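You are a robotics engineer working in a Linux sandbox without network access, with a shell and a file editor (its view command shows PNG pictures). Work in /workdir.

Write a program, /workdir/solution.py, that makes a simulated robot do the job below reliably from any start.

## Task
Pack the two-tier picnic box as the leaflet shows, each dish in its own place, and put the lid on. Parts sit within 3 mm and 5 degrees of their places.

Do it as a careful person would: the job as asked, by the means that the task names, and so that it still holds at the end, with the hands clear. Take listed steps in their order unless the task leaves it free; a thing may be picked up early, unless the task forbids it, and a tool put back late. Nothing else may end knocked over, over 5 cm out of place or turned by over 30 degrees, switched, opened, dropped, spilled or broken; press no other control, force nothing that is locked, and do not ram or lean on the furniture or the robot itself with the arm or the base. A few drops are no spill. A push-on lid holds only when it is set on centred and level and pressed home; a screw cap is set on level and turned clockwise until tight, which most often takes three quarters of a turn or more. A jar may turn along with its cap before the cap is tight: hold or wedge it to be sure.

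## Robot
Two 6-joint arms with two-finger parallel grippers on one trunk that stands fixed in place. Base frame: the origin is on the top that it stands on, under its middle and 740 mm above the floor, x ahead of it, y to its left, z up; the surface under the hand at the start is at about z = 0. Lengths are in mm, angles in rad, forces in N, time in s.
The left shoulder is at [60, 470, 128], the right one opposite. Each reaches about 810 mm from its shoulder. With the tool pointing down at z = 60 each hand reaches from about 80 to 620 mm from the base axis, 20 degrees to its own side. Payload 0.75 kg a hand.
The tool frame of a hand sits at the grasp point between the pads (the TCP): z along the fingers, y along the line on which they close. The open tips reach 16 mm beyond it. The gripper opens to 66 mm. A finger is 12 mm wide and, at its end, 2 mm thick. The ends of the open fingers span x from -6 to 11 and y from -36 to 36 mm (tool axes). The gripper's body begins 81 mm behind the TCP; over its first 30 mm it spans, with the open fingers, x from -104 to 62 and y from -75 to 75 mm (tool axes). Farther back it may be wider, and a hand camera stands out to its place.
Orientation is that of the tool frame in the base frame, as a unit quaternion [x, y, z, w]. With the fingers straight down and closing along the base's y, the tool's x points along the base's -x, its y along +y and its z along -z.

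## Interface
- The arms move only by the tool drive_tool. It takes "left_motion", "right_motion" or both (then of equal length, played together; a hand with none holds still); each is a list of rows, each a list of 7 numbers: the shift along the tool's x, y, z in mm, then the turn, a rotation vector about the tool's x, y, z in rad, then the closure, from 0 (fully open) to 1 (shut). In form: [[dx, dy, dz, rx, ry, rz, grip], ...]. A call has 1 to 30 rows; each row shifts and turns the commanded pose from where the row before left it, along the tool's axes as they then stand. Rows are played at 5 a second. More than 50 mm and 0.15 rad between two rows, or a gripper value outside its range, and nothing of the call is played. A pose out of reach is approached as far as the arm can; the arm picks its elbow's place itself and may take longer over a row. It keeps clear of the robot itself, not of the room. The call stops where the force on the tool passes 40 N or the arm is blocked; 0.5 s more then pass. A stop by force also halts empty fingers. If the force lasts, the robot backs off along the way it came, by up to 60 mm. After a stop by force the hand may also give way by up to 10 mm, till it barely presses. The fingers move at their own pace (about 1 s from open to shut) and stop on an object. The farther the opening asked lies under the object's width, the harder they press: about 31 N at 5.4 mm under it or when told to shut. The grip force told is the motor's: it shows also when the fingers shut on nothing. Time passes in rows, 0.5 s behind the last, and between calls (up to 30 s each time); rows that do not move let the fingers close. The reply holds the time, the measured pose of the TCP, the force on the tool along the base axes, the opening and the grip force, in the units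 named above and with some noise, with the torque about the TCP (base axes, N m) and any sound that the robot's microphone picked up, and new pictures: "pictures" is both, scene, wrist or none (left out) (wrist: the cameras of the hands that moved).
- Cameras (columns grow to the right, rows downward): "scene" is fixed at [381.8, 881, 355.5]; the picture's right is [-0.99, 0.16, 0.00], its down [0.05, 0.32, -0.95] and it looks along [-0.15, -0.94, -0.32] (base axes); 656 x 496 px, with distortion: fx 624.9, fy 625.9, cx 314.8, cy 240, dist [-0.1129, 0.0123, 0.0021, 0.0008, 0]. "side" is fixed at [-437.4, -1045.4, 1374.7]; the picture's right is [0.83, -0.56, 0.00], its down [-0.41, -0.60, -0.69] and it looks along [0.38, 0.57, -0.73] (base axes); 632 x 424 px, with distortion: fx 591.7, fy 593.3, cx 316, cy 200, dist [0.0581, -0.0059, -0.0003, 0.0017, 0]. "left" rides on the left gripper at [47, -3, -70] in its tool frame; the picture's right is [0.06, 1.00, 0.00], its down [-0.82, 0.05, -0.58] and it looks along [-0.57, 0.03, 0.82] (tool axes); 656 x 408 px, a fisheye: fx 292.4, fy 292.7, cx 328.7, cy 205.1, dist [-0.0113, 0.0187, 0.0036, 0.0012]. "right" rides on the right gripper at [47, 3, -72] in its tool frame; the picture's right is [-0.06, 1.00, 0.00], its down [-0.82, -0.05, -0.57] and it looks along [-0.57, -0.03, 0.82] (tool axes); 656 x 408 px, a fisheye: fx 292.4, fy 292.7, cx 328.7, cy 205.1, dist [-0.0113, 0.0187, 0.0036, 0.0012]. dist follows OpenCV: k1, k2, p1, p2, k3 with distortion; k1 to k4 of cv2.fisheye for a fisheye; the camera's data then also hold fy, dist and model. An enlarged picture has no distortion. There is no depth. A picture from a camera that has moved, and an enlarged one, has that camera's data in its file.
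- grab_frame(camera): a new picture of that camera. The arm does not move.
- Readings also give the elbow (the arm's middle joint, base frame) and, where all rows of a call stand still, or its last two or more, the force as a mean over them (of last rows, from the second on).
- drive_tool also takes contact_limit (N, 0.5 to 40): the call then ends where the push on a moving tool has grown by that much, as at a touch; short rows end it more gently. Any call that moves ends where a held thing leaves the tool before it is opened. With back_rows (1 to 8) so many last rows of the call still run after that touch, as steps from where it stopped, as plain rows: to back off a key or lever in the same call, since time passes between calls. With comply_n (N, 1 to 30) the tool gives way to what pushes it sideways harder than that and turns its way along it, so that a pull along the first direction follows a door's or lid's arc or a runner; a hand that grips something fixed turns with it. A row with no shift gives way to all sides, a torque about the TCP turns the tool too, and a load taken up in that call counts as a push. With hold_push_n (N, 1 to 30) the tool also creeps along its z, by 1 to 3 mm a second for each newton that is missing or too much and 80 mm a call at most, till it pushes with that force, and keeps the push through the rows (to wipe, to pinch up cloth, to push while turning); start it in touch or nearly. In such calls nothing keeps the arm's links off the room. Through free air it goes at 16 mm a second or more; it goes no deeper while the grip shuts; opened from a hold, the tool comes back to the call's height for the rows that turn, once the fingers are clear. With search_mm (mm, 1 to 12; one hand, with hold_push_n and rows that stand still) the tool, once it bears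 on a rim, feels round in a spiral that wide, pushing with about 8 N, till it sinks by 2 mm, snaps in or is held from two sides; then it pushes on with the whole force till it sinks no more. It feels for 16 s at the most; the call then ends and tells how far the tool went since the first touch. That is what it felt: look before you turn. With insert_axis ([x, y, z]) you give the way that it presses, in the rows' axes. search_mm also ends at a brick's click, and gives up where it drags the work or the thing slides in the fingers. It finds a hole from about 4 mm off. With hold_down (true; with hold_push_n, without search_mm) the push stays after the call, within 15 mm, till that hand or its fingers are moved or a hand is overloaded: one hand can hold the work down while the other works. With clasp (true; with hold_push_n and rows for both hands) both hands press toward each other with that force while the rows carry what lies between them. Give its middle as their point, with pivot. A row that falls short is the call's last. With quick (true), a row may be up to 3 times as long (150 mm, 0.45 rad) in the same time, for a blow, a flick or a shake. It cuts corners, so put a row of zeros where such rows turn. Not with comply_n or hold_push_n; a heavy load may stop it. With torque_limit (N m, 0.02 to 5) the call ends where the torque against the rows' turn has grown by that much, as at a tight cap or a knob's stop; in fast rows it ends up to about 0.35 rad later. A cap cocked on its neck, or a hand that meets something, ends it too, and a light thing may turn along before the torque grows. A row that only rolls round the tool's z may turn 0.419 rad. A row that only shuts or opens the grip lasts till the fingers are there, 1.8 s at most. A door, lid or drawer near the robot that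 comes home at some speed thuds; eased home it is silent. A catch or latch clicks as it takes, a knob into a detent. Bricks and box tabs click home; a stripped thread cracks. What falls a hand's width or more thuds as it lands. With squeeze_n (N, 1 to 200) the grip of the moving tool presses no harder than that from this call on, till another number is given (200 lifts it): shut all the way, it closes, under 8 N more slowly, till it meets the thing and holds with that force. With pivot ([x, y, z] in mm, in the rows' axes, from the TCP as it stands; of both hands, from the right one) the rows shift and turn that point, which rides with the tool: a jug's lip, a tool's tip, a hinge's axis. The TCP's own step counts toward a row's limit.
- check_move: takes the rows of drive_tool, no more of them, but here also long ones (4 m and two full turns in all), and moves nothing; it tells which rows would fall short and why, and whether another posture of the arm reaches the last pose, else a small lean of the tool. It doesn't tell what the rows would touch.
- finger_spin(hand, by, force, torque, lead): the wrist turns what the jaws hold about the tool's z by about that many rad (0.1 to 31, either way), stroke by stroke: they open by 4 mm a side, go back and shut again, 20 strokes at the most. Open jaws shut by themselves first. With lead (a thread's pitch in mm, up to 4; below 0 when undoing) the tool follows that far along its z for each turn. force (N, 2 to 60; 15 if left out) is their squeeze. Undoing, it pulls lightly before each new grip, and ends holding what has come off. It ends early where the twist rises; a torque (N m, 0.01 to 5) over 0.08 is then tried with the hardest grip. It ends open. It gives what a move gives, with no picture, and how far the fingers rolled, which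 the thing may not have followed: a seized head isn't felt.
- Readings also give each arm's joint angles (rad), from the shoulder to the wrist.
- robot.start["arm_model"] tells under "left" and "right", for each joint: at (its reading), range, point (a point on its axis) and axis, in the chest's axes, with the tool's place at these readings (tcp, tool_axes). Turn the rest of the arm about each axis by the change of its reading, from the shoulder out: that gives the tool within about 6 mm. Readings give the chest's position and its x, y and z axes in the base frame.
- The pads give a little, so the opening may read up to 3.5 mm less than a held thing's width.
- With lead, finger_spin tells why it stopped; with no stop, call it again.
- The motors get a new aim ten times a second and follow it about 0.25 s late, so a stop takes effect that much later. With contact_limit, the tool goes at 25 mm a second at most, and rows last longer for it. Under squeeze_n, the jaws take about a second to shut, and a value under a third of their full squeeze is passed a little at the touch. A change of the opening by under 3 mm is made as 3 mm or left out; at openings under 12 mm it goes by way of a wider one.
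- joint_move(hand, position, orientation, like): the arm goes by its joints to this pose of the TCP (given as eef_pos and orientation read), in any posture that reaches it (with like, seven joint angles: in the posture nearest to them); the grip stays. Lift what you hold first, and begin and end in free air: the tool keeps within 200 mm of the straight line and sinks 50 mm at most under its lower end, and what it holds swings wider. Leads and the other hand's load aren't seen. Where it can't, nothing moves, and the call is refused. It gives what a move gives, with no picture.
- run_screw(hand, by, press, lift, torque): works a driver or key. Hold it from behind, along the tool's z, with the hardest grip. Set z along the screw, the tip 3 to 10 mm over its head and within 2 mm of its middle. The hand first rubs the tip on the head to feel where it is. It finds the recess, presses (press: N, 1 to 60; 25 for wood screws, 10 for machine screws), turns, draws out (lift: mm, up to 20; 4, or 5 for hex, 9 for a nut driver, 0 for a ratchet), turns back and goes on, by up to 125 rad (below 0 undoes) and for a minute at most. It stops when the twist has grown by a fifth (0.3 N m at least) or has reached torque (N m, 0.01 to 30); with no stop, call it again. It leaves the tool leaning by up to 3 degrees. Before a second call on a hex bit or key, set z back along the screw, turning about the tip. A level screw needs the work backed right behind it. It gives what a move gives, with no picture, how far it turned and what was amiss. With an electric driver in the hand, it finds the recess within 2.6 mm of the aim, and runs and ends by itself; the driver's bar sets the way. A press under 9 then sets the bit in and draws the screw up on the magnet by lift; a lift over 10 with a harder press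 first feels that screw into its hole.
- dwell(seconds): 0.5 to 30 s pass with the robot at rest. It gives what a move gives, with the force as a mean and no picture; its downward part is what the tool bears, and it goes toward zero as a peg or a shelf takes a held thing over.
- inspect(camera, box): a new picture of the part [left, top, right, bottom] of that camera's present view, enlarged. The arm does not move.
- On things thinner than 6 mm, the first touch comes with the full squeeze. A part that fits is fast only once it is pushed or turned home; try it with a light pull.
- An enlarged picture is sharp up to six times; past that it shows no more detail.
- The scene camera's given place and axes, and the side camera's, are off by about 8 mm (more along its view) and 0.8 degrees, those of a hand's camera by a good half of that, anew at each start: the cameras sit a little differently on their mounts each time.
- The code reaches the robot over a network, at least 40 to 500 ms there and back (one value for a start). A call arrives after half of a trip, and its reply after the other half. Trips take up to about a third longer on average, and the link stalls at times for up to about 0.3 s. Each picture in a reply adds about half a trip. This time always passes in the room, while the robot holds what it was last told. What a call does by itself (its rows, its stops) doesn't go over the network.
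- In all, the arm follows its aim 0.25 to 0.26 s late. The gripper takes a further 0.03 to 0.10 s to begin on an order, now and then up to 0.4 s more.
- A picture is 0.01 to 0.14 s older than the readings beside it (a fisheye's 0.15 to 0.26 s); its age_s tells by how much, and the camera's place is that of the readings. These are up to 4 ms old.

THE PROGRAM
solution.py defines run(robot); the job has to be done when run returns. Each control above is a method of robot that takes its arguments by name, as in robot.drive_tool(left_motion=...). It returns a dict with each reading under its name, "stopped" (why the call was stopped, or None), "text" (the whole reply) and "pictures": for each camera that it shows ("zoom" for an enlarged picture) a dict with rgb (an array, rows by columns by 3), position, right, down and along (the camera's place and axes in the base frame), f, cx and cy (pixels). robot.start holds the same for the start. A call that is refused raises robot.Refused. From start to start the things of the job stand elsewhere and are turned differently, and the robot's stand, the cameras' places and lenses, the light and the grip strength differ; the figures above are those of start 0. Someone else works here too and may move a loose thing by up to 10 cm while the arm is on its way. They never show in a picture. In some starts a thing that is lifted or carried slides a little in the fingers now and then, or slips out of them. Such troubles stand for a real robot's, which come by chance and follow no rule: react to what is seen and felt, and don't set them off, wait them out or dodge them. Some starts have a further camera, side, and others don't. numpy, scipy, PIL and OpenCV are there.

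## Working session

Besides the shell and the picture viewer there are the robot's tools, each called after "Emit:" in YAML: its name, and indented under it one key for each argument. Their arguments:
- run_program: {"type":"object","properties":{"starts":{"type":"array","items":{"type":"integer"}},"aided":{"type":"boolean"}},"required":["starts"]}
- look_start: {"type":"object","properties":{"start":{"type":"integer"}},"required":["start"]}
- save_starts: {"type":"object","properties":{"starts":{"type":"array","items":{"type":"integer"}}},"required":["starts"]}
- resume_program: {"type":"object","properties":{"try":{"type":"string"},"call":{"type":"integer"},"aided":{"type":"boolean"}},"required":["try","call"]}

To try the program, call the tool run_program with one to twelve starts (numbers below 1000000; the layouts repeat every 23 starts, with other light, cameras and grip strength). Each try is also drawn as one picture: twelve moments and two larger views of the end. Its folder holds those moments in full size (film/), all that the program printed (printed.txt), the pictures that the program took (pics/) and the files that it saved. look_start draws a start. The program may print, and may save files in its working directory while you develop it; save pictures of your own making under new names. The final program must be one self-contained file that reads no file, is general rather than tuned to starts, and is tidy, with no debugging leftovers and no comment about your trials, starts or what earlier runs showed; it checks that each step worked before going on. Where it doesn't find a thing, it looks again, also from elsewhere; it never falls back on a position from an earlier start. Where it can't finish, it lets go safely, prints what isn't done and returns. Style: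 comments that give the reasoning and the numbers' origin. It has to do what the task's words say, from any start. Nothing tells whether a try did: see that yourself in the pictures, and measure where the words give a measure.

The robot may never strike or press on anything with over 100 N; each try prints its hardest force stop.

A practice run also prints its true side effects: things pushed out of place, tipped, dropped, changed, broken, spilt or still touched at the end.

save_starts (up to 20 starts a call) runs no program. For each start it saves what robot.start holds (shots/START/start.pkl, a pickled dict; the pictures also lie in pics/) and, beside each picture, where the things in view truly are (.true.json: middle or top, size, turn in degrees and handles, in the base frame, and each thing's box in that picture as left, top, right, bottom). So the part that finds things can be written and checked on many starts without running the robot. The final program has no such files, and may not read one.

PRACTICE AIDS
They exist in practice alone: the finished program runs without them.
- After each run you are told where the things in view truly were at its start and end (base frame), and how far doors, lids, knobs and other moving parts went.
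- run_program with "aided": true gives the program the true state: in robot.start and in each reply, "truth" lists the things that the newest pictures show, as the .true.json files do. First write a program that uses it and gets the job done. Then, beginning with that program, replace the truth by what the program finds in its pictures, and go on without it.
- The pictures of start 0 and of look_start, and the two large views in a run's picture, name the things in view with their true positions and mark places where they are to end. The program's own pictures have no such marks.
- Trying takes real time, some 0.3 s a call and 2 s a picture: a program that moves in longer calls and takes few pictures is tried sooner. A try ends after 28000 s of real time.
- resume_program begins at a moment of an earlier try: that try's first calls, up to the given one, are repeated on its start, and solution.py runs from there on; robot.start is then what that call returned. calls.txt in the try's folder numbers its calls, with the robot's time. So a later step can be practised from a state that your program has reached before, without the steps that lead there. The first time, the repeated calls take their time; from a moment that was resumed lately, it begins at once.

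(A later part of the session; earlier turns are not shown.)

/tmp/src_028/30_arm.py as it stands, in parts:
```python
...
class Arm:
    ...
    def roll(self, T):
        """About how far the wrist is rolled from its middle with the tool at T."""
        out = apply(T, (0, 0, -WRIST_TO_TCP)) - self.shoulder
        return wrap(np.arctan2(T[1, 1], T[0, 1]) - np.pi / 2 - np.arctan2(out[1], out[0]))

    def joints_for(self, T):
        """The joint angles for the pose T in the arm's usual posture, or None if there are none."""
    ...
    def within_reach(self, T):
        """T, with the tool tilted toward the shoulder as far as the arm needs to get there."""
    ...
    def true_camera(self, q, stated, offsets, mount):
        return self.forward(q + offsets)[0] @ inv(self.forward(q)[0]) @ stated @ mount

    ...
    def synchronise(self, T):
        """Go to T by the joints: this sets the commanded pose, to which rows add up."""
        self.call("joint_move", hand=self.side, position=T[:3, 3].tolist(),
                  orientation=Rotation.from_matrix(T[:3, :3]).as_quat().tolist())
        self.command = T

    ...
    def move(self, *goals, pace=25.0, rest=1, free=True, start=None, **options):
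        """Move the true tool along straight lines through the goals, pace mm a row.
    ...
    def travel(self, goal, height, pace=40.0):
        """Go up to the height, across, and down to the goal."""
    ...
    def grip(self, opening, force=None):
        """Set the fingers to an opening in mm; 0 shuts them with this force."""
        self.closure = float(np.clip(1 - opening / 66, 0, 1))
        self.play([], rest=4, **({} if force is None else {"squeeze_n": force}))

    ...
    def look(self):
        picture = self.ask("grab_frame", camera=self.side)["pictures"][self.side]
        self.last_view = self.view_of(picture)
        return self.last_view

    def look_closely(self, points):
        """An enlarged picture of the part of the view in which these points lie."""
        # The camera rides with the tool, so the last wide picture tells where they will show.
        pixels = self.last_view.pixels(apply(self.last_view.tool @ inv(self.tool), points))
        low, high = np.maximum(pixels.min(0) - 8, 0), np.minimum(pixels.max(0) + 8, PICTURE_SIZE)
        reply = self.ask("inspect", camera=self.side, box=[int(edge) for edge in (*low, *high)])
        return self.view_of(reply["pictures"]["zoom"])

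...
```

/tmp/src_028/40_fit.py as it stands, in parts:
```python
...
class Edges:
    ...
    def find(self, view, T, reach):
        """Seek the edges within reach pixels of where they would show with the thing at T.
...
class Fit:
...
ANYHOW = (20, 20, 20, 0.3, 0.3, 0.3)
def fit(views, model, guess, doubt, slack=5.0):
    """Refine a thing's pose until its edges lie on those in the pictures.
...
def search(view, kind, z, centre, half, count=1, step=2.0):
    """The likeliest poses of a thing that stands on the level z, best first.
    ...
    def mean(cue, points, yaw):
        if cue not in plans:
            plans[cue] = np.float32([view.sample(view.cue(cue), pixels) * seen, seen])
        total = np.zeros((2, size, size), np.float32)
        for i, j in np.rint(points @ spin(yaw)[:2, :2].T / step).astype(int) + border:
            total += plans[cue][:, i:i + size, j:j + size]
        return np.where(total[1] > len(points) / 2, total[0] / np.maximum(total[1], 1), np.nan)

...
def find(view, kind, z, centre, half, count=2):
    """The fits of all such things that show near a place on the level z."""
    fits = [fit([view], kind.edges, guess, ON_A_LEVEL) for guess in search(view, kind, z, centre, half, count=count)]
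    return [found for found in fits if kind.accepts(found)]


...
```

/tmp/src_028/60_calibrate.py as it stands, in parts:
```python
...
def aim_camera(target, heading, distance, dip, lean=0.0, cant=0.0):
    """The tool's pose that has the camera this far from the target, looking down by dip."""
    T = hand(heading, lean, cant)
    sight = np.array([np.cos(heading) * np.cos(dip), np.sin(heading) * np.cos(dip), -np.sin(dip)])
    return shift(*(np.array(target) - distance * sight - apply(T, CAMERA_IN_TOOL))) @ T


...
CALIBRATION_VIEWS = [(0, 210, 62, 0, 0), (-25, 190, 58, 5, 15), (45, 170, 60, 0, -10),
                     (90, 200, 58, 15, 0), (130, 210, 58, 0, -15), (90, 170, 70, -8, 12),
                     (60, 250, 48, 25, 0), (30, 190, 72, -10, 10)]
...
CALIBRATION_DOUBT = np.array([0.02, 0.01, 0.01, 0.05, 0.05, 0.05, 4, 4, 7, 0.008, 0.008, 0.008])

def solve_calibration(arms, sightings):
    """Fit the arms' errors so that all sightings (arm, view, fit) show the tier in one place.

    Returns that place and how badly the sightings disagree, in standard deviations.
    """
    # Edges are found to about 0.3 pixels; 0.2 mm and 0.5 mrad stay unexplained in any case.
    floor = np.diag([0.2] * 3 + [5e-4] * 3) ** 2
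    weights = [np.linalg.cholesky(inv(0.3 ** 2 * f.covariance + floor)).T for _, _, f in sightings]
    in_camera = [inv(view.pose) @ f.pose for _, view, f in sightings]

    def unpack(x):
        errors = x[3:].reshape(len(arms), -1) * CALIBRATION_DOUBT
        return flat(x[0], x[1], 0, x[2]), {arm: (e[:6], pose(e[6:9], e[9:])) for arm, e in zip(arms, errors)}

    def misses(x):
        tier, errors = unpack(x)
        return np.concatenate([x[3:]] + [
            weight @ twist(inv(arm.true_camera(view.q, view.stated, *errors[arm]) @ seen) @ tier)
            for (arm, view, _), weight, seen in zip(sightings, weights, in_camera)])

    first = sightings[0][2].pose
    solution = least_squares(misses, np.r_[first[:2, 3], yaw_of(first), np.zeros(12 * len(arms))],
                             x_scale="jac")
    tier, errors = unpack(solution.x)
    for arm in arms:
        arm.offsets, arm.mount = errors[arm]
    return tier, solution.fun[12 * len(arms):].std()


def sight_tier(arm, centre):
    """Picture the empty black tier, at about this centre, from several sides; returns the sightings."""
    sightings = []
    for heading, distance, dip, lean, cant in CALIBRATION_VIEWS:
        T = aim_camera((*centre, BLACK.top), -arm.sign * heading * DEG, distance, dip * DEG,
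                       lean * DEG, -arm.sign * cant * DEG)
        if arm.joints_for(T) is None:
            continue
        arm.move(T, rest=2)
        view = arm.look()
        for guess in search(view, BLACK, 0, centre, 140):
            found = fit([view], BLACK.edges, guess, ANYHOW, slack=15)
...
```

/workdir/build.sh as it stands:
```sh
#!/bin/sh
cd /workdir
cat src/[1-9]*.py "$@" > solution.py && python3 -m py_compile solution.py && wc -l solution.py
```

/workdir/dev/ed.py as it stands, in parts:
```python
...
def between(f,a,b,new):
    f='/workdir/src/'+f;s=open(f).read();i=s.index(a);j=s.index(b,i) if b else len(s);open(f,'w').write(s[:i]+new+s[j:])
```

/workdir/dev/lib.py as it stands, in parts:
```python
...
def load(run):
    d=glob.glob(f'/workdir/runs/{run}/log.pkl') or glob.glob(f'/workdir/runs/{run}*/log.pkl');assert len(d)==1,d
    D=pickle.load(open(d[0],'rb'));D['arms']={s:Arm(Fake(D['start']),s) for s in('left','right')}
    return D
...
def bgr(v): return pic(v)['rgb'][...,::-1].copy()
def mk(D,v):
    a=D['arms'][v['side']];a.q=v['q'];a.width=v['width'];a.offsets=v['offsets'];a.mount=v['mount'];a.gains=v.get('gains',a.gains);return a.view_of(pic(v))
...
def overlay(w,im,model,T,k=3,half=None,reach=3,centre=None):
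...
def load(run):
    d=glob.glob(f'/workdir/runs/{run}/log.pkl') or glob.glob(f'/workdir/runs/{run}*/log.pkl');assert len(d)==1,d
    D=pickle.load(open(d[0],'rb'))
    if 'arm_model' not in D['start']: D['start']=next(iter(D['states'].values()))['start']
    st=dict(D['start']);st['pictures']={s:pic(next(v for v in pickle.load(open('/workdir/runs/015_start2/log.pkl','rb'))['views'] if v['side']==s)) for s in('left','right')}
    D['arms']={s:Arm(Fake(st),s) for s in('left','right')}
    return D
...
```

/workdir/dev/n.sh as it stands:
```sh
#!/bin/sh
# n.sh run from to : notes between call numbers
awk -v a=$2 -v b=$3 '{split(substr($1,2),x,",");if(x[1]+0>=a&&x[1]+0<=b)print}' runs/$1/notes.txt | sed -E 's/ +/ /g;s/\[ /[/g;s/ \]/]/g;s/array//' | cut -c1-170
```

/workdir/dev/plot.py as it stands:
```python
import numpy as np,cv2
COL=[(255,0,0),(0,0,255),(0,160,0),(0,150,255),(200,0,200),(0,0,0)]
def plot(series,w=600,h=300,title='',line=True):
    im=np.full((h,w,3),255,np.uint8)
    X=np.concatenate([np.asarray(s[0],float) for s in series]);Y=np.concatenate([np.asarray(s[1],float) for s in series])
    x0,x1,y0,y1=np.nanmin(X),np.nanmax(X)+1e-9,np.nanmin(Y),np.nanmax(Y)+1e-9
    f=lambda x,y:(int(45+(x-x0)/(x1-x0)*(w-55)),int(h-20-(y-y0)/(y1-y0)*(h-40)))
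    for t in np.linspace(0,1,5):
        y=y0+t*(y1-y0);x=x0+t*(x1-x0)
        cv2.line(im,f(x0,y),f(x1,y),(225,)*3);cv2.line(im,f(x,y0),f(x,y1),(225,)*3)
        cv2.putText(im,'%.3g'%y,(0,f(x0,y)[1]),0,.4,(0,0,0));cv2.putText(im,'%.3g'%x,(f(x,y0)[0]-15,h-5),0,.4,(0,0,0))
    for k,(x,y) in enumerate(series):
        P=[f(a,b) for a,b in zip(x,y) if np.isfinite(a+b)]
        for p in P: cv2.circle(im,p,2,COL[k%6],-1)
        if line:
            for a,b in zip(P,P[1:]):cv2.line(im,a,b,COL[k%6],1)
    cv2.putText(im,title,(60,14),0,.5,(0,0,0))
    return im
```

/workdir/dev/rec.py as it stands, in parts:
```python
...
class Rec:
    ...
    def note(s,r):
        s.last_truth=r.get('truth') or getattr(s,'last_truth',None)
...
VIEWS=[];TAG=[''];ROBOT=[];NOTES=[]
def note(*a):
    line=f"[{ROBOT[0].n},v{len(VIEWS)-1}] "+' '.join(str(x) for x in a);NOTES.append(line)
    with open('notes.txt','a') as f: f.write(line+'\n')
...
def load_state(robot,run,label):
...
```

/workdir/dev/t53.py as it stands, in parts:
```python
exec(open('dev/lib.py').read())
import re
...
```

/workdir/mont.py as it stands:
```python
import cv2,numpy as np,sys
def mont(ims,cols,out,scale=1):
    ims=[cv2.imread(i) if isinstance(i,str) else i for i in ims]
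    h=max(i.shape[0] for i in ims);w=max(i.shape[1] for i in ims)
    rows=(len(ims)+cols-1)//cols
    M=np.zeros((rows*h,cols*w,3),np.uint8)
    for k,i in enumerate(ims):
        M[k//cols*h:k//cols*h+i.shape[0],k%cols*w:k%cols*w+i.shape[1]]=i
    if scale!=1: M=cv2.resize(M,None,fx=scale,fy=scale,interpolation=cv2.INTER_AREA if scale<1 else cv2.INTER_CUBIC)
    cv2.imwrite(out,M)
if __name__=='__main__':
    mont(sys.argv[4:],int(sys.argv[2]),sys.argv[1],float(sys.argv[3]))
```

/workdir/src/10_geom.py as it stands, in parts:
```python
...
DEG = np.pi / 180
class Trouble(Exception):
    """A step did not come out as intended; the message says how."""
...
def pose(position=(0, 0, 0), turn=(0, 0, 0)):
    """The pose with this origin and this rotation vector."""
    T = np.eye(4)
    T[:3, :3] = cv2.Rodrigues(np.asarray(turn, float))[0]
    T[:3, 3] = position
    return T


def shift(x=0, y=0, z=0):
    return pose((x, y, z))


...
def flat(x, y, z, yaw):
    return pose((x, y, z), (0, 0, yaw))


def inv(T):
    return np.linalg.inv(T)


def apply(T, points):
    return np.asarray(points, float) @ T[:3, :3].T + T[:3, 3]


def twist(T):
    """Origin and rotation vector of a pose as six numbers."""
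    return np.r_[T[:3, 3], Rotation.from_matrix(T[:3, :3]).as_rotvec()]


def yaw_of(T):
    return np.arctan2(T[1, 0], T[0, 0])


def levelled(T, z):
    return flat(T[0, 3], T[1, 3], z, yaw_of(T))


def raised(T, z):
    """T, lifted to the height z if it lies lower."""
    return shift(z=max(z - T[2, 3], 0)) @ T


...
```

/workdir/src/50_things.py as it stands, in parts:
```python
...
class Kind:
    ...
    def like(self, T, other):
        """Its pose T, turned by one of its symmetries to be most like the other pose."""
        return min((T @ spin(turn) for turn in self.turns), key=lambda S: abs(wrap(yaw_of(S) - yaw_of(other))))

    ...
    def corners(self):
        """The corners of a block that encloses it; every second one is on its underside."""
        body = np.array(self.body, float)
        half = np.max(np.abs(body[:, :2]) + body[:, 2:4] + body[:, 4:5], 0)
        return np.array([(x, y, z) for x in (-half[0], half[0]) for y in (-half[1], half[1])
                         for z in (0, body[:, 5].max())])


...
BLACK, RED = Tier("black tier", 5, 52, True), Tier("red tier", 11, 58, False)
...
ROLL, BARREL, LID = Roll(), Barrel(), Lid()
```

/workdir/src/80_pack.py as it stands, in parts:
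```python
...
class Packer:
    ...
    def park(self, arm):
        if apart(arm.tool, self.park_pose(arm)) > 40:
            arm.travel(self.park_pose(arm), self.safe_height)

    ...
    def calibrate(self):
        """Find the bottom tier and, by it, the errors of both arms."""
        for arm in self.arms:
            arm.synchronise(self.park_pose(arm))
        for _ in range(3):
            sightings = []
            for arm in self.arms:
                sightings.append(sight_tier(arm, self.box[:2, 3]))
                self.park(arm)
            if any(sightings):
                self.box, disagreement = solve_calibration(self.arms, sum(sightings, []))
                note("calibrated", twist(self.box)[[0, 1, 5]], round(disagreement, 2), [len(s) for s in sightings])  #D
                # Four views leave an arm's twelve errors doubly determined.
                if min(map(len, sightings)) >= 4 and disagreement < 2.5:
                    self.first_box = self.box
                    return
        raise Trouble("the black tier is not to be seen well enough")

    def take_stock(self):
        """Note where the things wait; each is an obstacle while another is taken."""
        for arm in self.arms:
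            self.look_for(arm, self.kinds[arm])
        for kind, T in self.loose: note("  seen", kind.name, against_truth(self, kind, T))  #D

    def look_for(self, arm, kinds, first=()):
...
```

```bash
cd /workdir && grep -n "TROUBLE" runs/029_start*/notes.txt runs/031_start*/notes.txt | sed -E 's/runs\///;s/notes.txt:[0-9]+://;s/ +/ /g' | cut -c1-170; python3 dev/sum.py 031_start50; python3 dev/sum.py 031_start63
```

```text
029_start16/[180,v45] TROUBLE it is not where it was
029_start17/[495,v102] TROUBLE it does not lie in the fingers as it should
029_start17/[525,v107] TROUBLE it does not lie in the fingers as it should
029_start17/[553,v112] TROUBLE it does not lie in the fingers as it should
029_start17/[578,v117] TROUBLE the left arm cannot reach [335. -4. 165.]
029_start18/[250,v56] TROUBLE it is not where it was
029_start18/[258,v59] TROUBLE it is not where it was
029_start18/[475,v94] TROUBLE it has left the fingers
029_start18/[496,v96] TROUBLE the right arm was stopped: stopped in row 3 (right hand): the held thing left the tool; the commanded pose is now the measured one
029_start19/[193,v48] TROUBLE it is not where it was
029_start20/[501,v100] TROUBLE it does not lie in the fingers as it should
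029_start20/[530,v105] TROUBLE the left arm cannot reach [344. 1. 167.]
029_start22/[282,v68] TROUBLE the right arm was stopped: stopped in row 7 (right hand): the held thing left the tool; the commanded pose is now the measured one
029_start23/[279,v69] TROUBLE the right arm has no grasp that takes it to its place
029_start23/[293,v71] TROUBLE the right arm has no grasp that takes it to its place
029_start23/[309,v74] TROUBLE the right arm has no grasp that takes it to its place
029_start23/[325,v77] TROUBLE the right arm has no grasp that takes it to its place
029_start23/[341,v80] TROUBLE the right arm has no grasp that takes it to its place
029_start23/[357,v83] TROUBLE the right arm has no grasp that takes it to its place
029_start23/[373,v86] TROUBLE the right arm has no grasp that takes it to its place
029_start23/[389,v89] TROUBLE the right arm has no grasp that takes it to its place
029_start23/[405,v92] TROUBLE the right arm has no grasp that takes it to its place
031_start46/[301,v85] TROUBLE it is not where it was
031_start49/[320,v78] TROUBLE it is not where it was
031_start50/[348,v79] TROUBLE the left arm was stopped: stopped in row 21 (left hand): the held thing left the tool; the commanded pose is now the measured one
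031_start51/[98,v42] TROUBLE the right arm was stopped: stopped in row 4 (right hand): the held thing left the tool; the commanded pose is now the measured one
031_start51/[212,v82] TROUBLE it is not where it was
031_start51/[274,v107] TROUBLE it is not where it was
031_start51/[333,v135] TROUBLE it is not to be seen
031_start51/[381,v159] TROUBLE it is not to be seen
031_start51/[429,v183] TROUBLE it is not to be seen
031_start51/[477,v207] TROUBLE it is not to be seen
031_start51/[525,v231] TROUBLE it is not to be seen
031_start51/[573,v255] TROUBLE it is not to be seen
031_start51/[621,v279] TROUBLE it is not to be seen
031_start52/[273,v68] TROUBLE it is not where it was
031_start54/[270,v68] TROUBLE it is not where it was
031_start63/[145,v44] TROUBLE it is not where it was
031_start63/[176,v50] TROUBLE the right arm was stopped: stopped in row 10 (right hand): the held thing left the tool; the commanded pose is now the measured one
031_start63/[193,v53] TROUBLE the right arm was stopped: stopped in row 7 (right hand): the held thing left the tool; the commanded pose is now the measured one
031_start63/[284,v74] TROUBLE the left arm was stopped: stopped in row 6 (left hand): the held thing left the tool; the commanded pose is now the measured one
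== runs/031_start50
calibrated [332.5 -2.6 -1.6] 1.12 [7, 5]
pwww(-0,0.8,0.4) LGD76; pwww(-0,-1.8,-0.4) SGD111; p(-0.7,1.6,0.1)p PSC135; p(0.8,-0.9,-0) CSC156; p(-0.6,2.9,-0.1)p(-0,1.9,-0.1)p(0.3,1.2,0.2) BBC207; p(-0.6,0.5,0.1) GBC226; ppwwww(0,0.3,-0.3) RT258; pwww(-0,0.4,0.2) GD287; p(1.6,1.5,-0.2)p(1.2,-0.4,0.3) RB322; p(-0.7,-0.7,-0) RB340; p !348:the left arm was stopped: stopped in row 21 (left ha! p(1,2.8,0.2)p(0.1,0.5,-0.1) RB392; p(0.9,2.2,0.2)p(0.5,-0.5,0.6) SR428; p(-1.1,1.3,0.4)p(0.3,0.8,0.2) SR467; p(0.5,0.2,0.4) SR489; p(-0.3,-0.9,0.2) SR513; pwww(-1.2,-0.5,-0.6) L544; 
box [338.5   1. ] -90;0.5 0.5 2.1 1.1 2.1 1.5 1.1 1.0 1.5 3.0 0.5 1.1 0.5 1.1 0.5 1.0 | barrel yaw [-90, -94, -115] tilts [83]
  tilted 348 rice barrel [301.0, 36.0, 72.0] 83
  check errs [1.1 0.4 0.4 0.6 1.8 1.9 0.6 0.7 0.7 1.1] ['potato salad cup None']
== runs/031_start63
calibrated [336.1 -0.3 -1.6] 1.2 [6, 7]
pwww(0,0.4,0.7) LGD77; pwww(-0,-0.8,0.2) SGD105; p(-0.5,1.6,0.3)p PSC125; p(0.5,-0,0.3) CSC142; p !145:it is not where it was! p(1,0.1,-0.2) BBC166; p !176:the right arm was stopped: stopped in row 10 (right ! p !193:the right arm was stopped: stopped in row 7 (right h! p(-0.1,0.6,-0) GBC217; ppwww(0.1,-0.3,0.1) RT245; pwww(0,0.7,0.2) GD276; p !284:the left arm was stopped: stopped in row 6 (left han! p(-1.2,0.6,-0.2)p(-0.8,-1,0.1) RB331; p(0.9,-0.1,-0) RB347; p(0.2,1.2,-0.3) RB365; p(0.1,-1.1,0.4)p(-0.3,1.2,0.6) SR402; p(-1.4,-2.5,0.3)p(-0.8,-0.8,0.7) SR444; p(-0.2,0.4,-0) SR462; p(3.1,0.3,-0.4)p(0.5,-0.2,-1.2) SR498; ppwww(-0.9,-0.6,-0.3) L530; 
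box [340.   1.] -90;0.0 0.0 1.6 0.7 0.7 0.7 1.0 0.0 1.8 0.5 1.1 1.5 1.1 0.5 1.1 1.0 | barrel yaw [-113, -90, -90] tilts [83]
  tilted 284 rice barrel [344.0, 202.0, 19.0] 83
  check errs [0.7 0.6 0.8 0.7 0.7 0.  0.7 0.4 1.4] ['potato salad cup None', 'rice barrel None']
```

```bash
cd /workdir && dev/n.sh 031_start63 276 300; sed -n 280,288p runs/031_start63/calls.txt | cut -c1-200
cat > dev/e30.py <<'EOF'
def body(robot):
    P=load_state(robot,'031_start63','green divider 0');a=P.left
    a.synchronise(a.read);a.held=None;a.grip(66)
    a.move(shift(z=100)@a.tool);a.look()
    for t in robot.last_truth:
        if 'barrel' in t['name']: note(t)
    B=[t for t in robot.last_truth if 'barrel' in t['name']]
    for t in B[:3]:
        G=P.first_box@inv(flat(340,0,0,-np.pi/2))@shift(*t['centre'])
        a.travel(a.within_reach(aim_camera(G[:3,3],0,200,70*DEG)),P.safe_height);v=a.look()
        f=find(v,BARREL,4,G[:2,3],20,1)
        if not f: note('none');continue
        T=f[0].pose;note(t.get('tilt'),T[:3,3],yaw_of(T)/DEG)
        for turn in (0,90,180,270):
            for dist,dip,lean in((150,35,25),(130,55,0)):
                try:
                    S=aim_camera(T[:3,3]+(0,0,16),yaw_of(T)+turn*DEG,dist,dip*DEG,lean*DEG)
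                    if S[2,3]<50: S=raised(S,50)
                    if a.joints_for(S) is None or abs(a.roll(S))>2.6 or S[0,3]>450 or abs(S[1,3])<130: continue
                    a.travel(S,P.safe_height);TAG[0]='wide';a.look();TAG[0]=f"z {t.get('tilt')} {turn} {dip}"
                    a.look_closely(apply(T,BARREL.corners()));VIEWS[-1]['T']=T
                except Trouble as e: note(e)
EOF
./build.sh dev/rec.py dev/e30.py
```

```text
[276,v73] box 320 1.0 [0.7 -0.3 -0.3 0.1 -0.1 -0.1]
[276,v73] box 142 1.0 [-0.8 -0.7 -0.2 -0.2 0.1 -0.2]
[276,v73] seen 146 0.65 [-0. -0.7 0.2 -1.4 -0.2 0.3] err[1.6 -0.5 1. 0.1]
[276,v73] result [0. 0.7 0.2 1.4 0.2 0.3]
[276,v73] STATE green divider 0 276
[278,v73] plan rice barrel L 0.8 (0, 0, 17, ([19.6, 28.8])) 5 0
[280,v74] sight 44 0.79 err[2.2 -0.1 0.7 0.3]
[282,v74] at grasp [1.2 1.3]
[283,v74] width 30.4 4.2
[284,v74] TROUBLE the left arm was stopped: stopped in row 6 (left hand): the held thing left the tool; the commanded pose is now the measured one
[290,v75] box from above 248 1.0 [-0.7 -0.6 0. -0.5 0.4 -0.]
[293,v76] plan rice barrel L 0.9 (0, 0, 17, ([19.6, 21.8])) 4 0
[295,v77] sight 43 0.77 err[1.9 0.4 0.3 24.2] tilt 83
[300,v77] at grasp [0.1 0.3]
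280 545.0 s grab_frame
281 547.2 s drive_tool
282 549.2 s drive_tool
283 552.0 s drive_tool
284 554.3 s drive_tool
285 555.9 s drive_tool
286 558.1 s drive_tool
287 561.1 s drive_tool
288 562.9 s drive_tool
1785 solution.py
```

Emit:
resume_program:
  try: "031_start63"
  call: 284
  aided: true

```text
start 63: the program ran to its end; ended at 704 s after 76 calls; force stops 0; side effects: none; picture: runs/032_start63/film.png
truly, at the start (base frame, mm): red tier middle [380.0, -281.0, 29.0], turned -99.0 degrees; black lid middle [166.0, 269.0, 21.0], turned -107.0 degrees; long gold divider middle [135.0, -39.0, 25.0], turned -96.0 degrees; short gold divider middle [175.0, -44.0, 25.0], turned -96.0 degrees; green divider middle [95.0, -35.0, 25.0], turned -96.0 degrees; black bean cup middle [200.0, -160.0, 17.0], turned 90.0 degrees; green bean cup middle [193.0, -314.0, 17.0], turned 84.0 degrees; potato salad cup middle [110.0, -191.0, 17.0], turned 93.0 degrees; carrot salad cup middle [237.0, -413.0, 17.0], turned 119.0 degrees; rice barrel middle [340.0, 234.0, 19.0], turned -85.0 degrees; rice barrel middle [339.0, 309.0, 19.0], turned -92.0 degrees; rice barrel middle [337.0, 384.0, 19.0], turned -87.0 degrees; sushi roll middle [420.0, 215.0, 18.0], turned 91.0 degrees; sushi roll middle [419.0, 279.0, 18.0], turned 161.0 degrees; sushi roll middle [417.0, 343.0, 18.0], turned -129.0 degrees; sushi roll middle [416.0, 407.0, 18.0], turned -59.0 degrees
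truly, at the end (base frame, mm): red tier middle [339.0, 1.0, 75.0], turned -90.0 degrees; black lid middle [166.0, 269.0, 21.0], turned -107.0 degrees; long gold divider middle [340.0, 1.0, 24.0], turned -90.0 degrees; short gold divider middle [340.0, 1.0, 24.0], turned 180.0 degrees; green divider middle [339.0, 1.0, 76.0], turned -90.0 degrees; green bean cup middle [303.0, -46.0, 22.0], turned 41.0 degrees; potato salad cup middle [379.0, 49.0, 22.0], turned 33.0 degrees; carrot salad cup middle [378.0, -47.0, 22.0], turned 107.0 degrees; rice barrel middle [344.0, 202.0, 19.0], turned -110.0 degrees; rice barrel middle [339.0, 309.0, 19.0], turned -92.0 degrees; rice barrel middle [337.0, 384.0, 19.0], turned -87.0 degrees; sushi roll middle [420.0, 215.0, 18.0], turned 91.0 degrees; sushi roll middle [418.0, 279.0, 18.0], turned 161.0 degrees; sushi roll middle [417.0, 343.0, 18.0], turned -129.0 degrees; sushi roll middle [416.0, 407.0, 18.0], turned -59.0 degrees; steel rice tray middle [376.0, 310.0, 6.0], turned -89.0 degrees
```

```bash
cd /workdir && cat runs/032_start63/notes.txt | cut -c1-330; cat > dev/t60.py <<'EOF'
exec(open('dev/lib.py').read())
D=load('032_start63');ims=[]
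for i,v in enumerate(D['views']):
    if v['tag'].startswith('z '):
        im=bgr(v);print(i,v['tag'],im.shape)
        s=330/max(im.shape[:2]);im=cv2.resize(im,None,fx=s,fy=s,interpolation=cv2.INTER_AREA);c=np.zeros((330,330,3),np.uint8);c[:im.shape[0],:im.shape[1]]=im
        ims.append(cv2.putText(c,v['tag'],(5,20),0,.6,(0,0,255),2))
mont(ims,5,'v/a.png',1)
EOF
python3 dev/t60.py
```

```text
[282,v2] {'name': 'rice barrel', 'centre': [344.0, 202.0, 19.0], 'size': [32.0, 52.0, 31.0], 'yaw': -110.0, 'tilt': 83, 'foot_top_z': [0.0, 38.0]}
[282,v2] {'name': 'rice barrel', 'centre': [339.0, 309.0, 19.0], 'size': [32.0, 52.0, 31.0], 'yaw': -92.0, 'tilt': 0, 'foot_top_z': [4.0, 35.0]}
[282,v2] {'name': 'rice barrel', 'centre': [337.0, 384.0, 19.0], 'size': [32.0, 52.0, 31.0], 'yaw': -87.0, 'tilt': 0, 'foot_top_z': [4.0, 35.0]}
[284,v3] 83 [342.9 202.1   3.9] 4.02257720863567
[312,v20] 0 [338.  308.9   4. ] -1.5385999827476835
[333,v33] 0 [337.3 383.8   4. ] 2.978504253640867
5 z 83 0 35 (656, 656, 3)
7 z 83 0 55 (656, 656, 3)
9 z 83 90 35 (656, 656, 3)
11 z 83 90 55 (656, 656, 3)
13 z 83 180 35 (656, 656, 3)
15 z 83 180 55 (656, 656, 3)
17 z 83 270 35 (656, 656, 3)
19 z 83 270 55 (656, 656, 3)
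20 z 83 270 55 (408, 656, 3)
22 z 0 0 35 (656, 656, 3)
24 z 0 0 55 (656, 656, 3)
26 z 0 90 35 (656, 656, 3)
28 z 0 90 55 (656, 656, 3)
30 z 0 270 35 (656, 656, 3)
32 z 0 270 55 (656, 656, 3)
33 z 0 270 55 (408, 656, 3)
35 z 0 0 35 (656, 656, 3)
37 z 0 0 55 (656, 656, 3)
39 z 0 90 35 (656, 656, 3)
41 z 0 90 55 (656, 656, 3)
43 z 0 270 35 (656, 656, 3)
45 z 0 270 55 (656, 656, 3)
```

View /workdir/v/a.png

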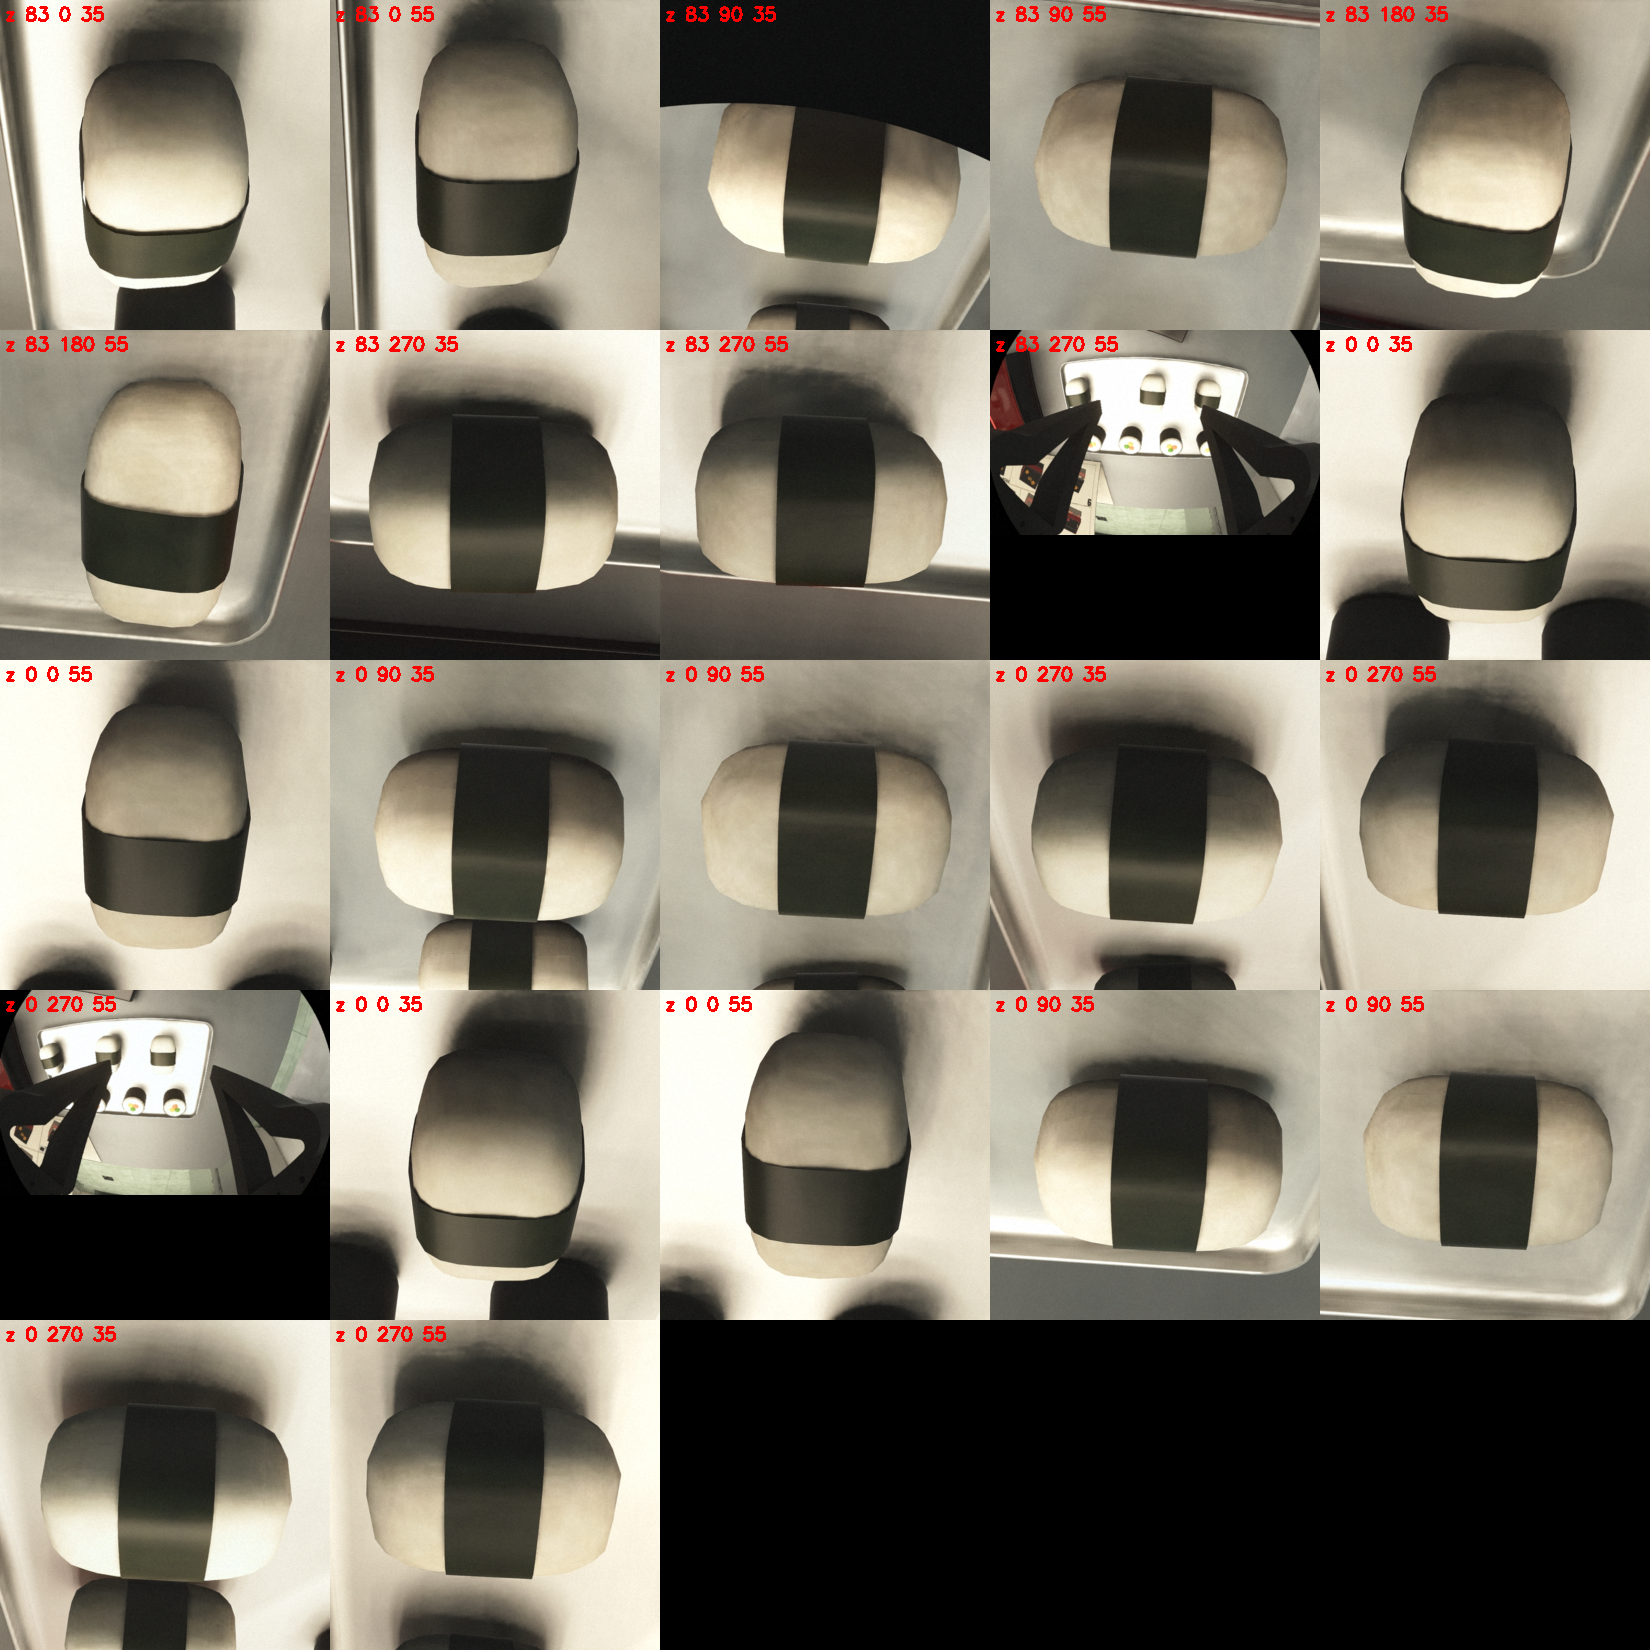

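```bash
cd /workdir && cat runs/031_start47/notes.txt | cut -c1-200 | head; cat runs/031_start47/printed.txt; cat > dev/t61.py <<'EOF'
exec(open('dev/lib.py').read())
D=load('031_start47');ims=[];centre=np.array([340.,0])
for i,v in enumerate(D['views'][:14]):
    w=mk(D,v);im=bgr(v)
    for g in search(w,BLACK,0,centre,140):
        f=fit([w],BLACK.edges,g,ANYHOW,slack=15);print(i,v['side'],twist(g)[[0,1,5]],f.count,round(f.share,2),twist(f.pose))
        im=overlay(w,im,BLACK.edges,f.pose,k=1)
    ims.append(cv2.putText(im,str(i),(5,25),0,.8,(255,255,0),2))
mont(ims,4,'v/a.png',.6)
EOF
python3 dev/t61.py
```

```text
[32,v13] calibrated [260.5  -7.2  -1.2] 201.55 [7, 6]
Not done: a joint of the left arm would meet its limit. Still to pack: rice barrel, rice barrel, rice barrel, sushi roll, sushi roll, sushi roll, sushi roll, lid, long gold divider, short gold divider, green divider, potato salad cup, carrot salad cup, black bean cup, green bean cup, red tier.
0 left [346.    -4.    -1.61] 114 1.0 [351.73  -2.33  -9.76   0.05   0.    -1.62]
1 left [352.     0.    -1.68] 125 1.0 [356.92  -0.4   -8.41   0.06  -0.    -1.62]
2 left [340.    -6.    -1.68] 104 0.99 [346.28  -2.58 -11.59   0.05   0.    -1.63]
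3 left [340.    10.    -1.68] 105 0.95 [342.32  -2.71 -12.19   0.06  -0.01  -1.63]
4 left [322.    24.    -0.07] 96 0.88 [322.47  27.93  -7.07   0.09  -0.04  -0.05]
5 left [342.     6.    -1.68] 147 1.0 [347.17  -5.72  -9.64   0.07  -0.01  -1.63]
6 left [342.   -12.    -1.68] 122 1.0 [346.75  -5.33 -12.09   0.04  -0.01  -1.62]
7 right [334.     8.    -1.61] 115 0.99 [334.7    9.27  -2.     0.02   0.02  -1.58]
8 right [334.    10.    -1.61] 114 1.0 [335.43   9.85  -1.82   0.02   0.02  -1.58]
9 right [334.     8.    -1.61] 104 1.0 [335.74   6.76  -2.23   0.03   0.02  -1.57]
10 right [338.    10.    -1.61] 105 0.97 [337.62   5.74  -0.03   0.02   0.03  -1.58]
11 right [324.    28.    -3.14] 73 0.68 [319.31  22.39   2.38   0.    -0.19   3.13]
12 right [338.    14.    -1.61] 139 1.0 [336.98   8.18   1.01   0.02   0.02  -1.58]
13 right [334.     8.    -1.61] 121 1.0 [335.03   7.81  -1.49   0.02   0.03  -1.58]
```

```bash
cd /workdir && cp -r src /tmp/src_031 && cat dev/ed.py && python3 - <<'EOF'
exec(open('dev/ed.py').read())
f='src/60_calibrate.py'
s=open(f).read()
i=s.index('def solve_calibration')
s=s[:i]+'''def solve_calibration(arms, sightings):
    """Fit the arms' errors so that all sightings (arm, view, fit) show the tier in one place.

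    Returns that place, each arm's errors, and by how many standard deviations each sighting disagrees.
    """
    # Edges are found to about 0.3 pixels; 0.2 mm and 0.5 mrad stay unexplained in any case.
    floor = np.diag([0.2] * 3 + [5e-4] * 3) ** 2
    weights = [np.linalg.cholesky(inv(0.3 ** 2 * f.covariance + floor)).T for _, _, f in sightings]
    in_camera = [inv(view.pose) @ f.pose for _, view, f in sightings]

    def unpack(x):
        errors = x[3:].reshape(len(arms), -1) * CALIBRATION_DOUBT
        return flat(x[0], x[1], 0, x[2]), {arm: (e[:6], pose(e[6:9], e[9:])) for arm, e in zip(arms, errors)}

    def misses(x):
        tier, errors = unpack(x)
        return np.concatenate([x[3:]] + [
            weight @ twist(inv(arm.true_camera(view.q, view.stated, *errors[arm]) @ seen) @ tier)
            for (arm, view, _), weight, seen in zip(sightings, weights, in_camera)])

    first = sightings[0][2].pose
    solution = least_squares(misses, np.r_[first[:2, 3], yaw_of(first), np.zeros(12 * len(arms))],
                             x_scale="jac", max_nfev=30)
    return *unpack(solution.x), np.sqrt(np.mean(solution.fun[12 * len(arms):].reshape(-1, 6) ** 2, 1))


def sight_tier(arm, tier):
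    """Picture the empty black tier, at about this pose, from several sides; returns the sightings."""
    sightings, centre = [], tier[:2, 3]
    for heading, distance, dip, lean, cant in CALIBRATION_VIEWS:
        T = aim_camera((*centre, BLACK.top), -arm.sign * heading * DEG, distance, dip * DEG,
                       lean * DEG, -arm.sign * cant * DEG)
        if arm.joints_for(T) is None:
            continue
        with suppress(Trouble):
            arm.move(T, rest=2)
            view = arm.look()
            found = max((fit([view], BLACK.edges, BLACK.like(guess, tier), ANYHOW, slack=15)
                         for guess in search(view, BLACK, 0, centre, 140) + [tier]), key=lambda found: found.count)
            if found.count > 70 and found.share > 0.85:
                sightings.append((arm, view, found))
                tier = levelled(found.pose, 0)
                # Until it is calibrated, a camera misplaces things by up to 40 mm.
                if np.linalg.norm(tier[:2, 3] - centre) > 50:
                    centre = tier[:2, 3]
    return sightings
'''
open(f,'w').write(s)
between('src/80_pack.py','        for _ in range(3):\n            sightings = []','    def take_stock','''        for _ in range(3):
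            sightings = []
            for arm in self.arms:
                sightings += sight_tier(arm, self.box)
                self.park(arm)
            # Four views leave an arm's twelve errors doubly determined.
            while all(sum(each is arm for each, *_ in sightings) >= 4 for arm in self.arms):
                box, errors, disagreement = solve_calibration(self.arms, sightings)
                note("calibrated", twist(box)[[0, 1, 5]], np.round(disagreement, 1))  #D
                if disagreement.max() < 4:
                    self.box = self.first_box = box
                    for arm in self.arms:
                        arm.offsets, arm.mount = errors[arm]
                    return
                del sightings[disagreement.argmax()]
            if sightings:
                self.box = levelled(sightings[-1][2].pose, 0)
        raise Trouble("the black tier is not to be seen well enough")

''')
EOF
sed -n '/def calibrate/,/def take_stock/p' src/80_pack.py | tail -8
cat > dev/t61.py <<'EOF'
exec(open('dev/lib.py').read())
import time
for run in sorted(glob.glob('runs/029_*')+glob.glob('runs/031_*')):
    D=load(run[5:]);S=[];arms=list(D['arms'].values())
    for old in ([1,0] if '47' in run else [0]):
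      S=[]
      for side in('left','right'):
        tier=flat(340,0,0,-np.pi/2)
        for v in [v for v in D['views'][:17] if not v['offsets'].any() and v['side']==side]:
            w=mk(D,v)
            f=max((fit([w],BLACK.edges,BLACK.like(g,tier),ANYHOW,slack=15) for g in search(w,BLACK,0,(340,0),140)+([] if old else [tier])),key=lambda f:f.count)
            if f.count>70 and f.share>.85: S.append((D['arms'][side],w,f));tier=tier if old else levelled(f.pose,0)
      while 1:
        t=time.time();box,e,d=solve_calibration(arms,S);print(run,twist(box)[[0,1,5]],d.round(1),round(time.time()-t,1))
        if d.max()<4: break
        del S[d.argmax()]
EOF
python3 dev/t61.py
```

```text
def sub(f,a,b):
    f='/workdir/src/'+f;s=open(f).read();assert s.count(a)==1,(f,a,s.count(a));open(f,'w').write(s.replace(a,b))
def between(f,a,b,new):
    f='/workdir/src/'+f;s=open(f).read();i=s.index(a);j=s.index(b,i) if b else len(s);open(f,'w').write(s[:i]+new+s[j:])
                note("calibrated", twist(self.box)[[0, 1, 5]], round(disagreement, 2), [len(s) for s in sightings])  #D
                # Four views leave an arm's twelve errors doubly determined.
                if min(map(len, sightings)) >= 4 and disagreement < 2.5:
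                    self.first_box = self.box
                    return
        raise Trouble("the black tier is not to be seen well enough")

    def take_stock(self):
runs/029_start15 [346.09  -0.19  -1.58] [0.9 1.  0.9 1.7 0.6 1.5 0.9 1.2 1.5 1.5 0.9 1.6 2.  2.1] 0.6
runs/029_start16 [330.98   2.45  -1.57] [0.8 1.7 1.4 0.9 0.9 1.8 0.5 0.9 2.1 1.4 0.7 1.5 1.7] 0.5
runs/029_start17 [336.11  -0.07  -1.57] [1.2 0.8 1.5 1.  1.1 0.7 1.5 0.7 1.1 1.6 1.5 0.6 1.1 1.3] 0.6
runs/029_start18 [332.13  -0.08  -1.58] [1.2 1.2 1.1 1.2 1.5 0.9 1.2 2.5 2.1 0.6 1.2 2. ] 0.4
runs/029_start19 [339.88   0.98  -1.57] [1.1 1.3 1.1 1.5 1.1 1.4 1.  0.5 1.1 1.5 0.7 1.5 1.8 1.9] 0.5
runs/029_start20 [343.28   4.6   -1.56] [1.2 0.7 1.2 0.9 0.5 1.3 1.4 1.4 1.1 1.8 1.5 1.2 1.5 1.9] 0.5
runs/029_start22 [339.35  -3.33  -1.58] [1.2 1.8 1.8 0.9 0.9 2.1 1.7 1.4 0.5 2.3 1.  0.8 1.5 2.3] 0.5
runs/029_start23 [337.62  -1.84  -1.6 ] [1.  1.6 1.2 1.9 1.1 1.4 0.8 0.3 0.9 1.9 0.8 0.6 1.7 1.5] 0.5
runs/031_start46 [337.19  -1.8   -1.6 ] [1.1 1.7 0.7 2.1 1.2 1.7 1.2 0.5 0.9 2.  1.2 0.8 2.5 1.7] 0.5
runs/031_start47 [260.47  -7.2   -1.23] [174.9 157.3 152.8 207.5 599.2 168.7 127.8  15.4  21.7  14.5  21.3  29.4  24.5] 1.5
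runs/031_start47 [339.11  -2.89  -1.58] [1.2 2.  1.3 1.1 1.1 1.2 0.6 1.  1.7 1.2 1.8 1.4] 0.4
runs/031_start47 [339.03  -2.75  -1.58] [1.2 2.2 1.3 1.  0.7 1.1 1.2 0.6 0.8 1.8 1.1 0.7 2.  1.4] 0.5
runs/031_start48 [337.47   0.21  -1.57] [1.2 1.3 1.  1.  1.4 1.7 1.2 1.1 1.2 1.6 1.  0.9 1.8 1.4] 0.7
runs/031_start49 [337.98  -6.9   -1.59] [0.5 1.2 0.8 1.3 1.  0.8 1.3 0.9 1.6 2.2 1.  0.8 0.9 2.2] 0.5
runs/031_start50 [332.64  -2.58  -1.57] [1.2 1.5 1.4 0.7 0.5 0.9 1.  0.3 1.2 1.5 0.8 0.7 1.2 1.6] 0.5
runs/031_start51 [336.74   0.71  -1.57] [0.8 1.4 1.3 0.9 0.8 1.8 1.6 0.8 1.4 1.7 1.  0.9 1.9 1.5] 0.5
runs/031_start52 [340.02   1.47  -1.58] [0.9 1.2 1.3 2.  1.2 1.4 1.4 1.3 1.3 2.  1.4 0.8 2.  1.3] 0.5
runs/031_start53 [339.23   1.59  -1.56] [0.7 1.5 1.6 1.5 0.9 1.1 1.8 1.  0.8 1.5 1.6 0.8 1.3 1.1] 0.5
runs/031_start54 [338.37   1.66  -1.57] [0.9 1.3 1.1 1.7 1.1 0.7 1.4 1.1 1.4 1.9 1.3 1.4 1.2 1.6] 0.5
runs/031_start63 [335.99  -0.24  -1.58] [0.9 0.8 1.7 1.2 0.5 0.6 1.4 1.2 0.9 1.9 1.2 0.8 1.1 1.3] 0.7Traceback (most recent call last):
  File "<stdin>", line 53, in <module>
  File "<string>", line 4, in between
FileNotFoundError: [Errno 2] No such file or directory: '/workdir/src/src/80_pack.py'
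```

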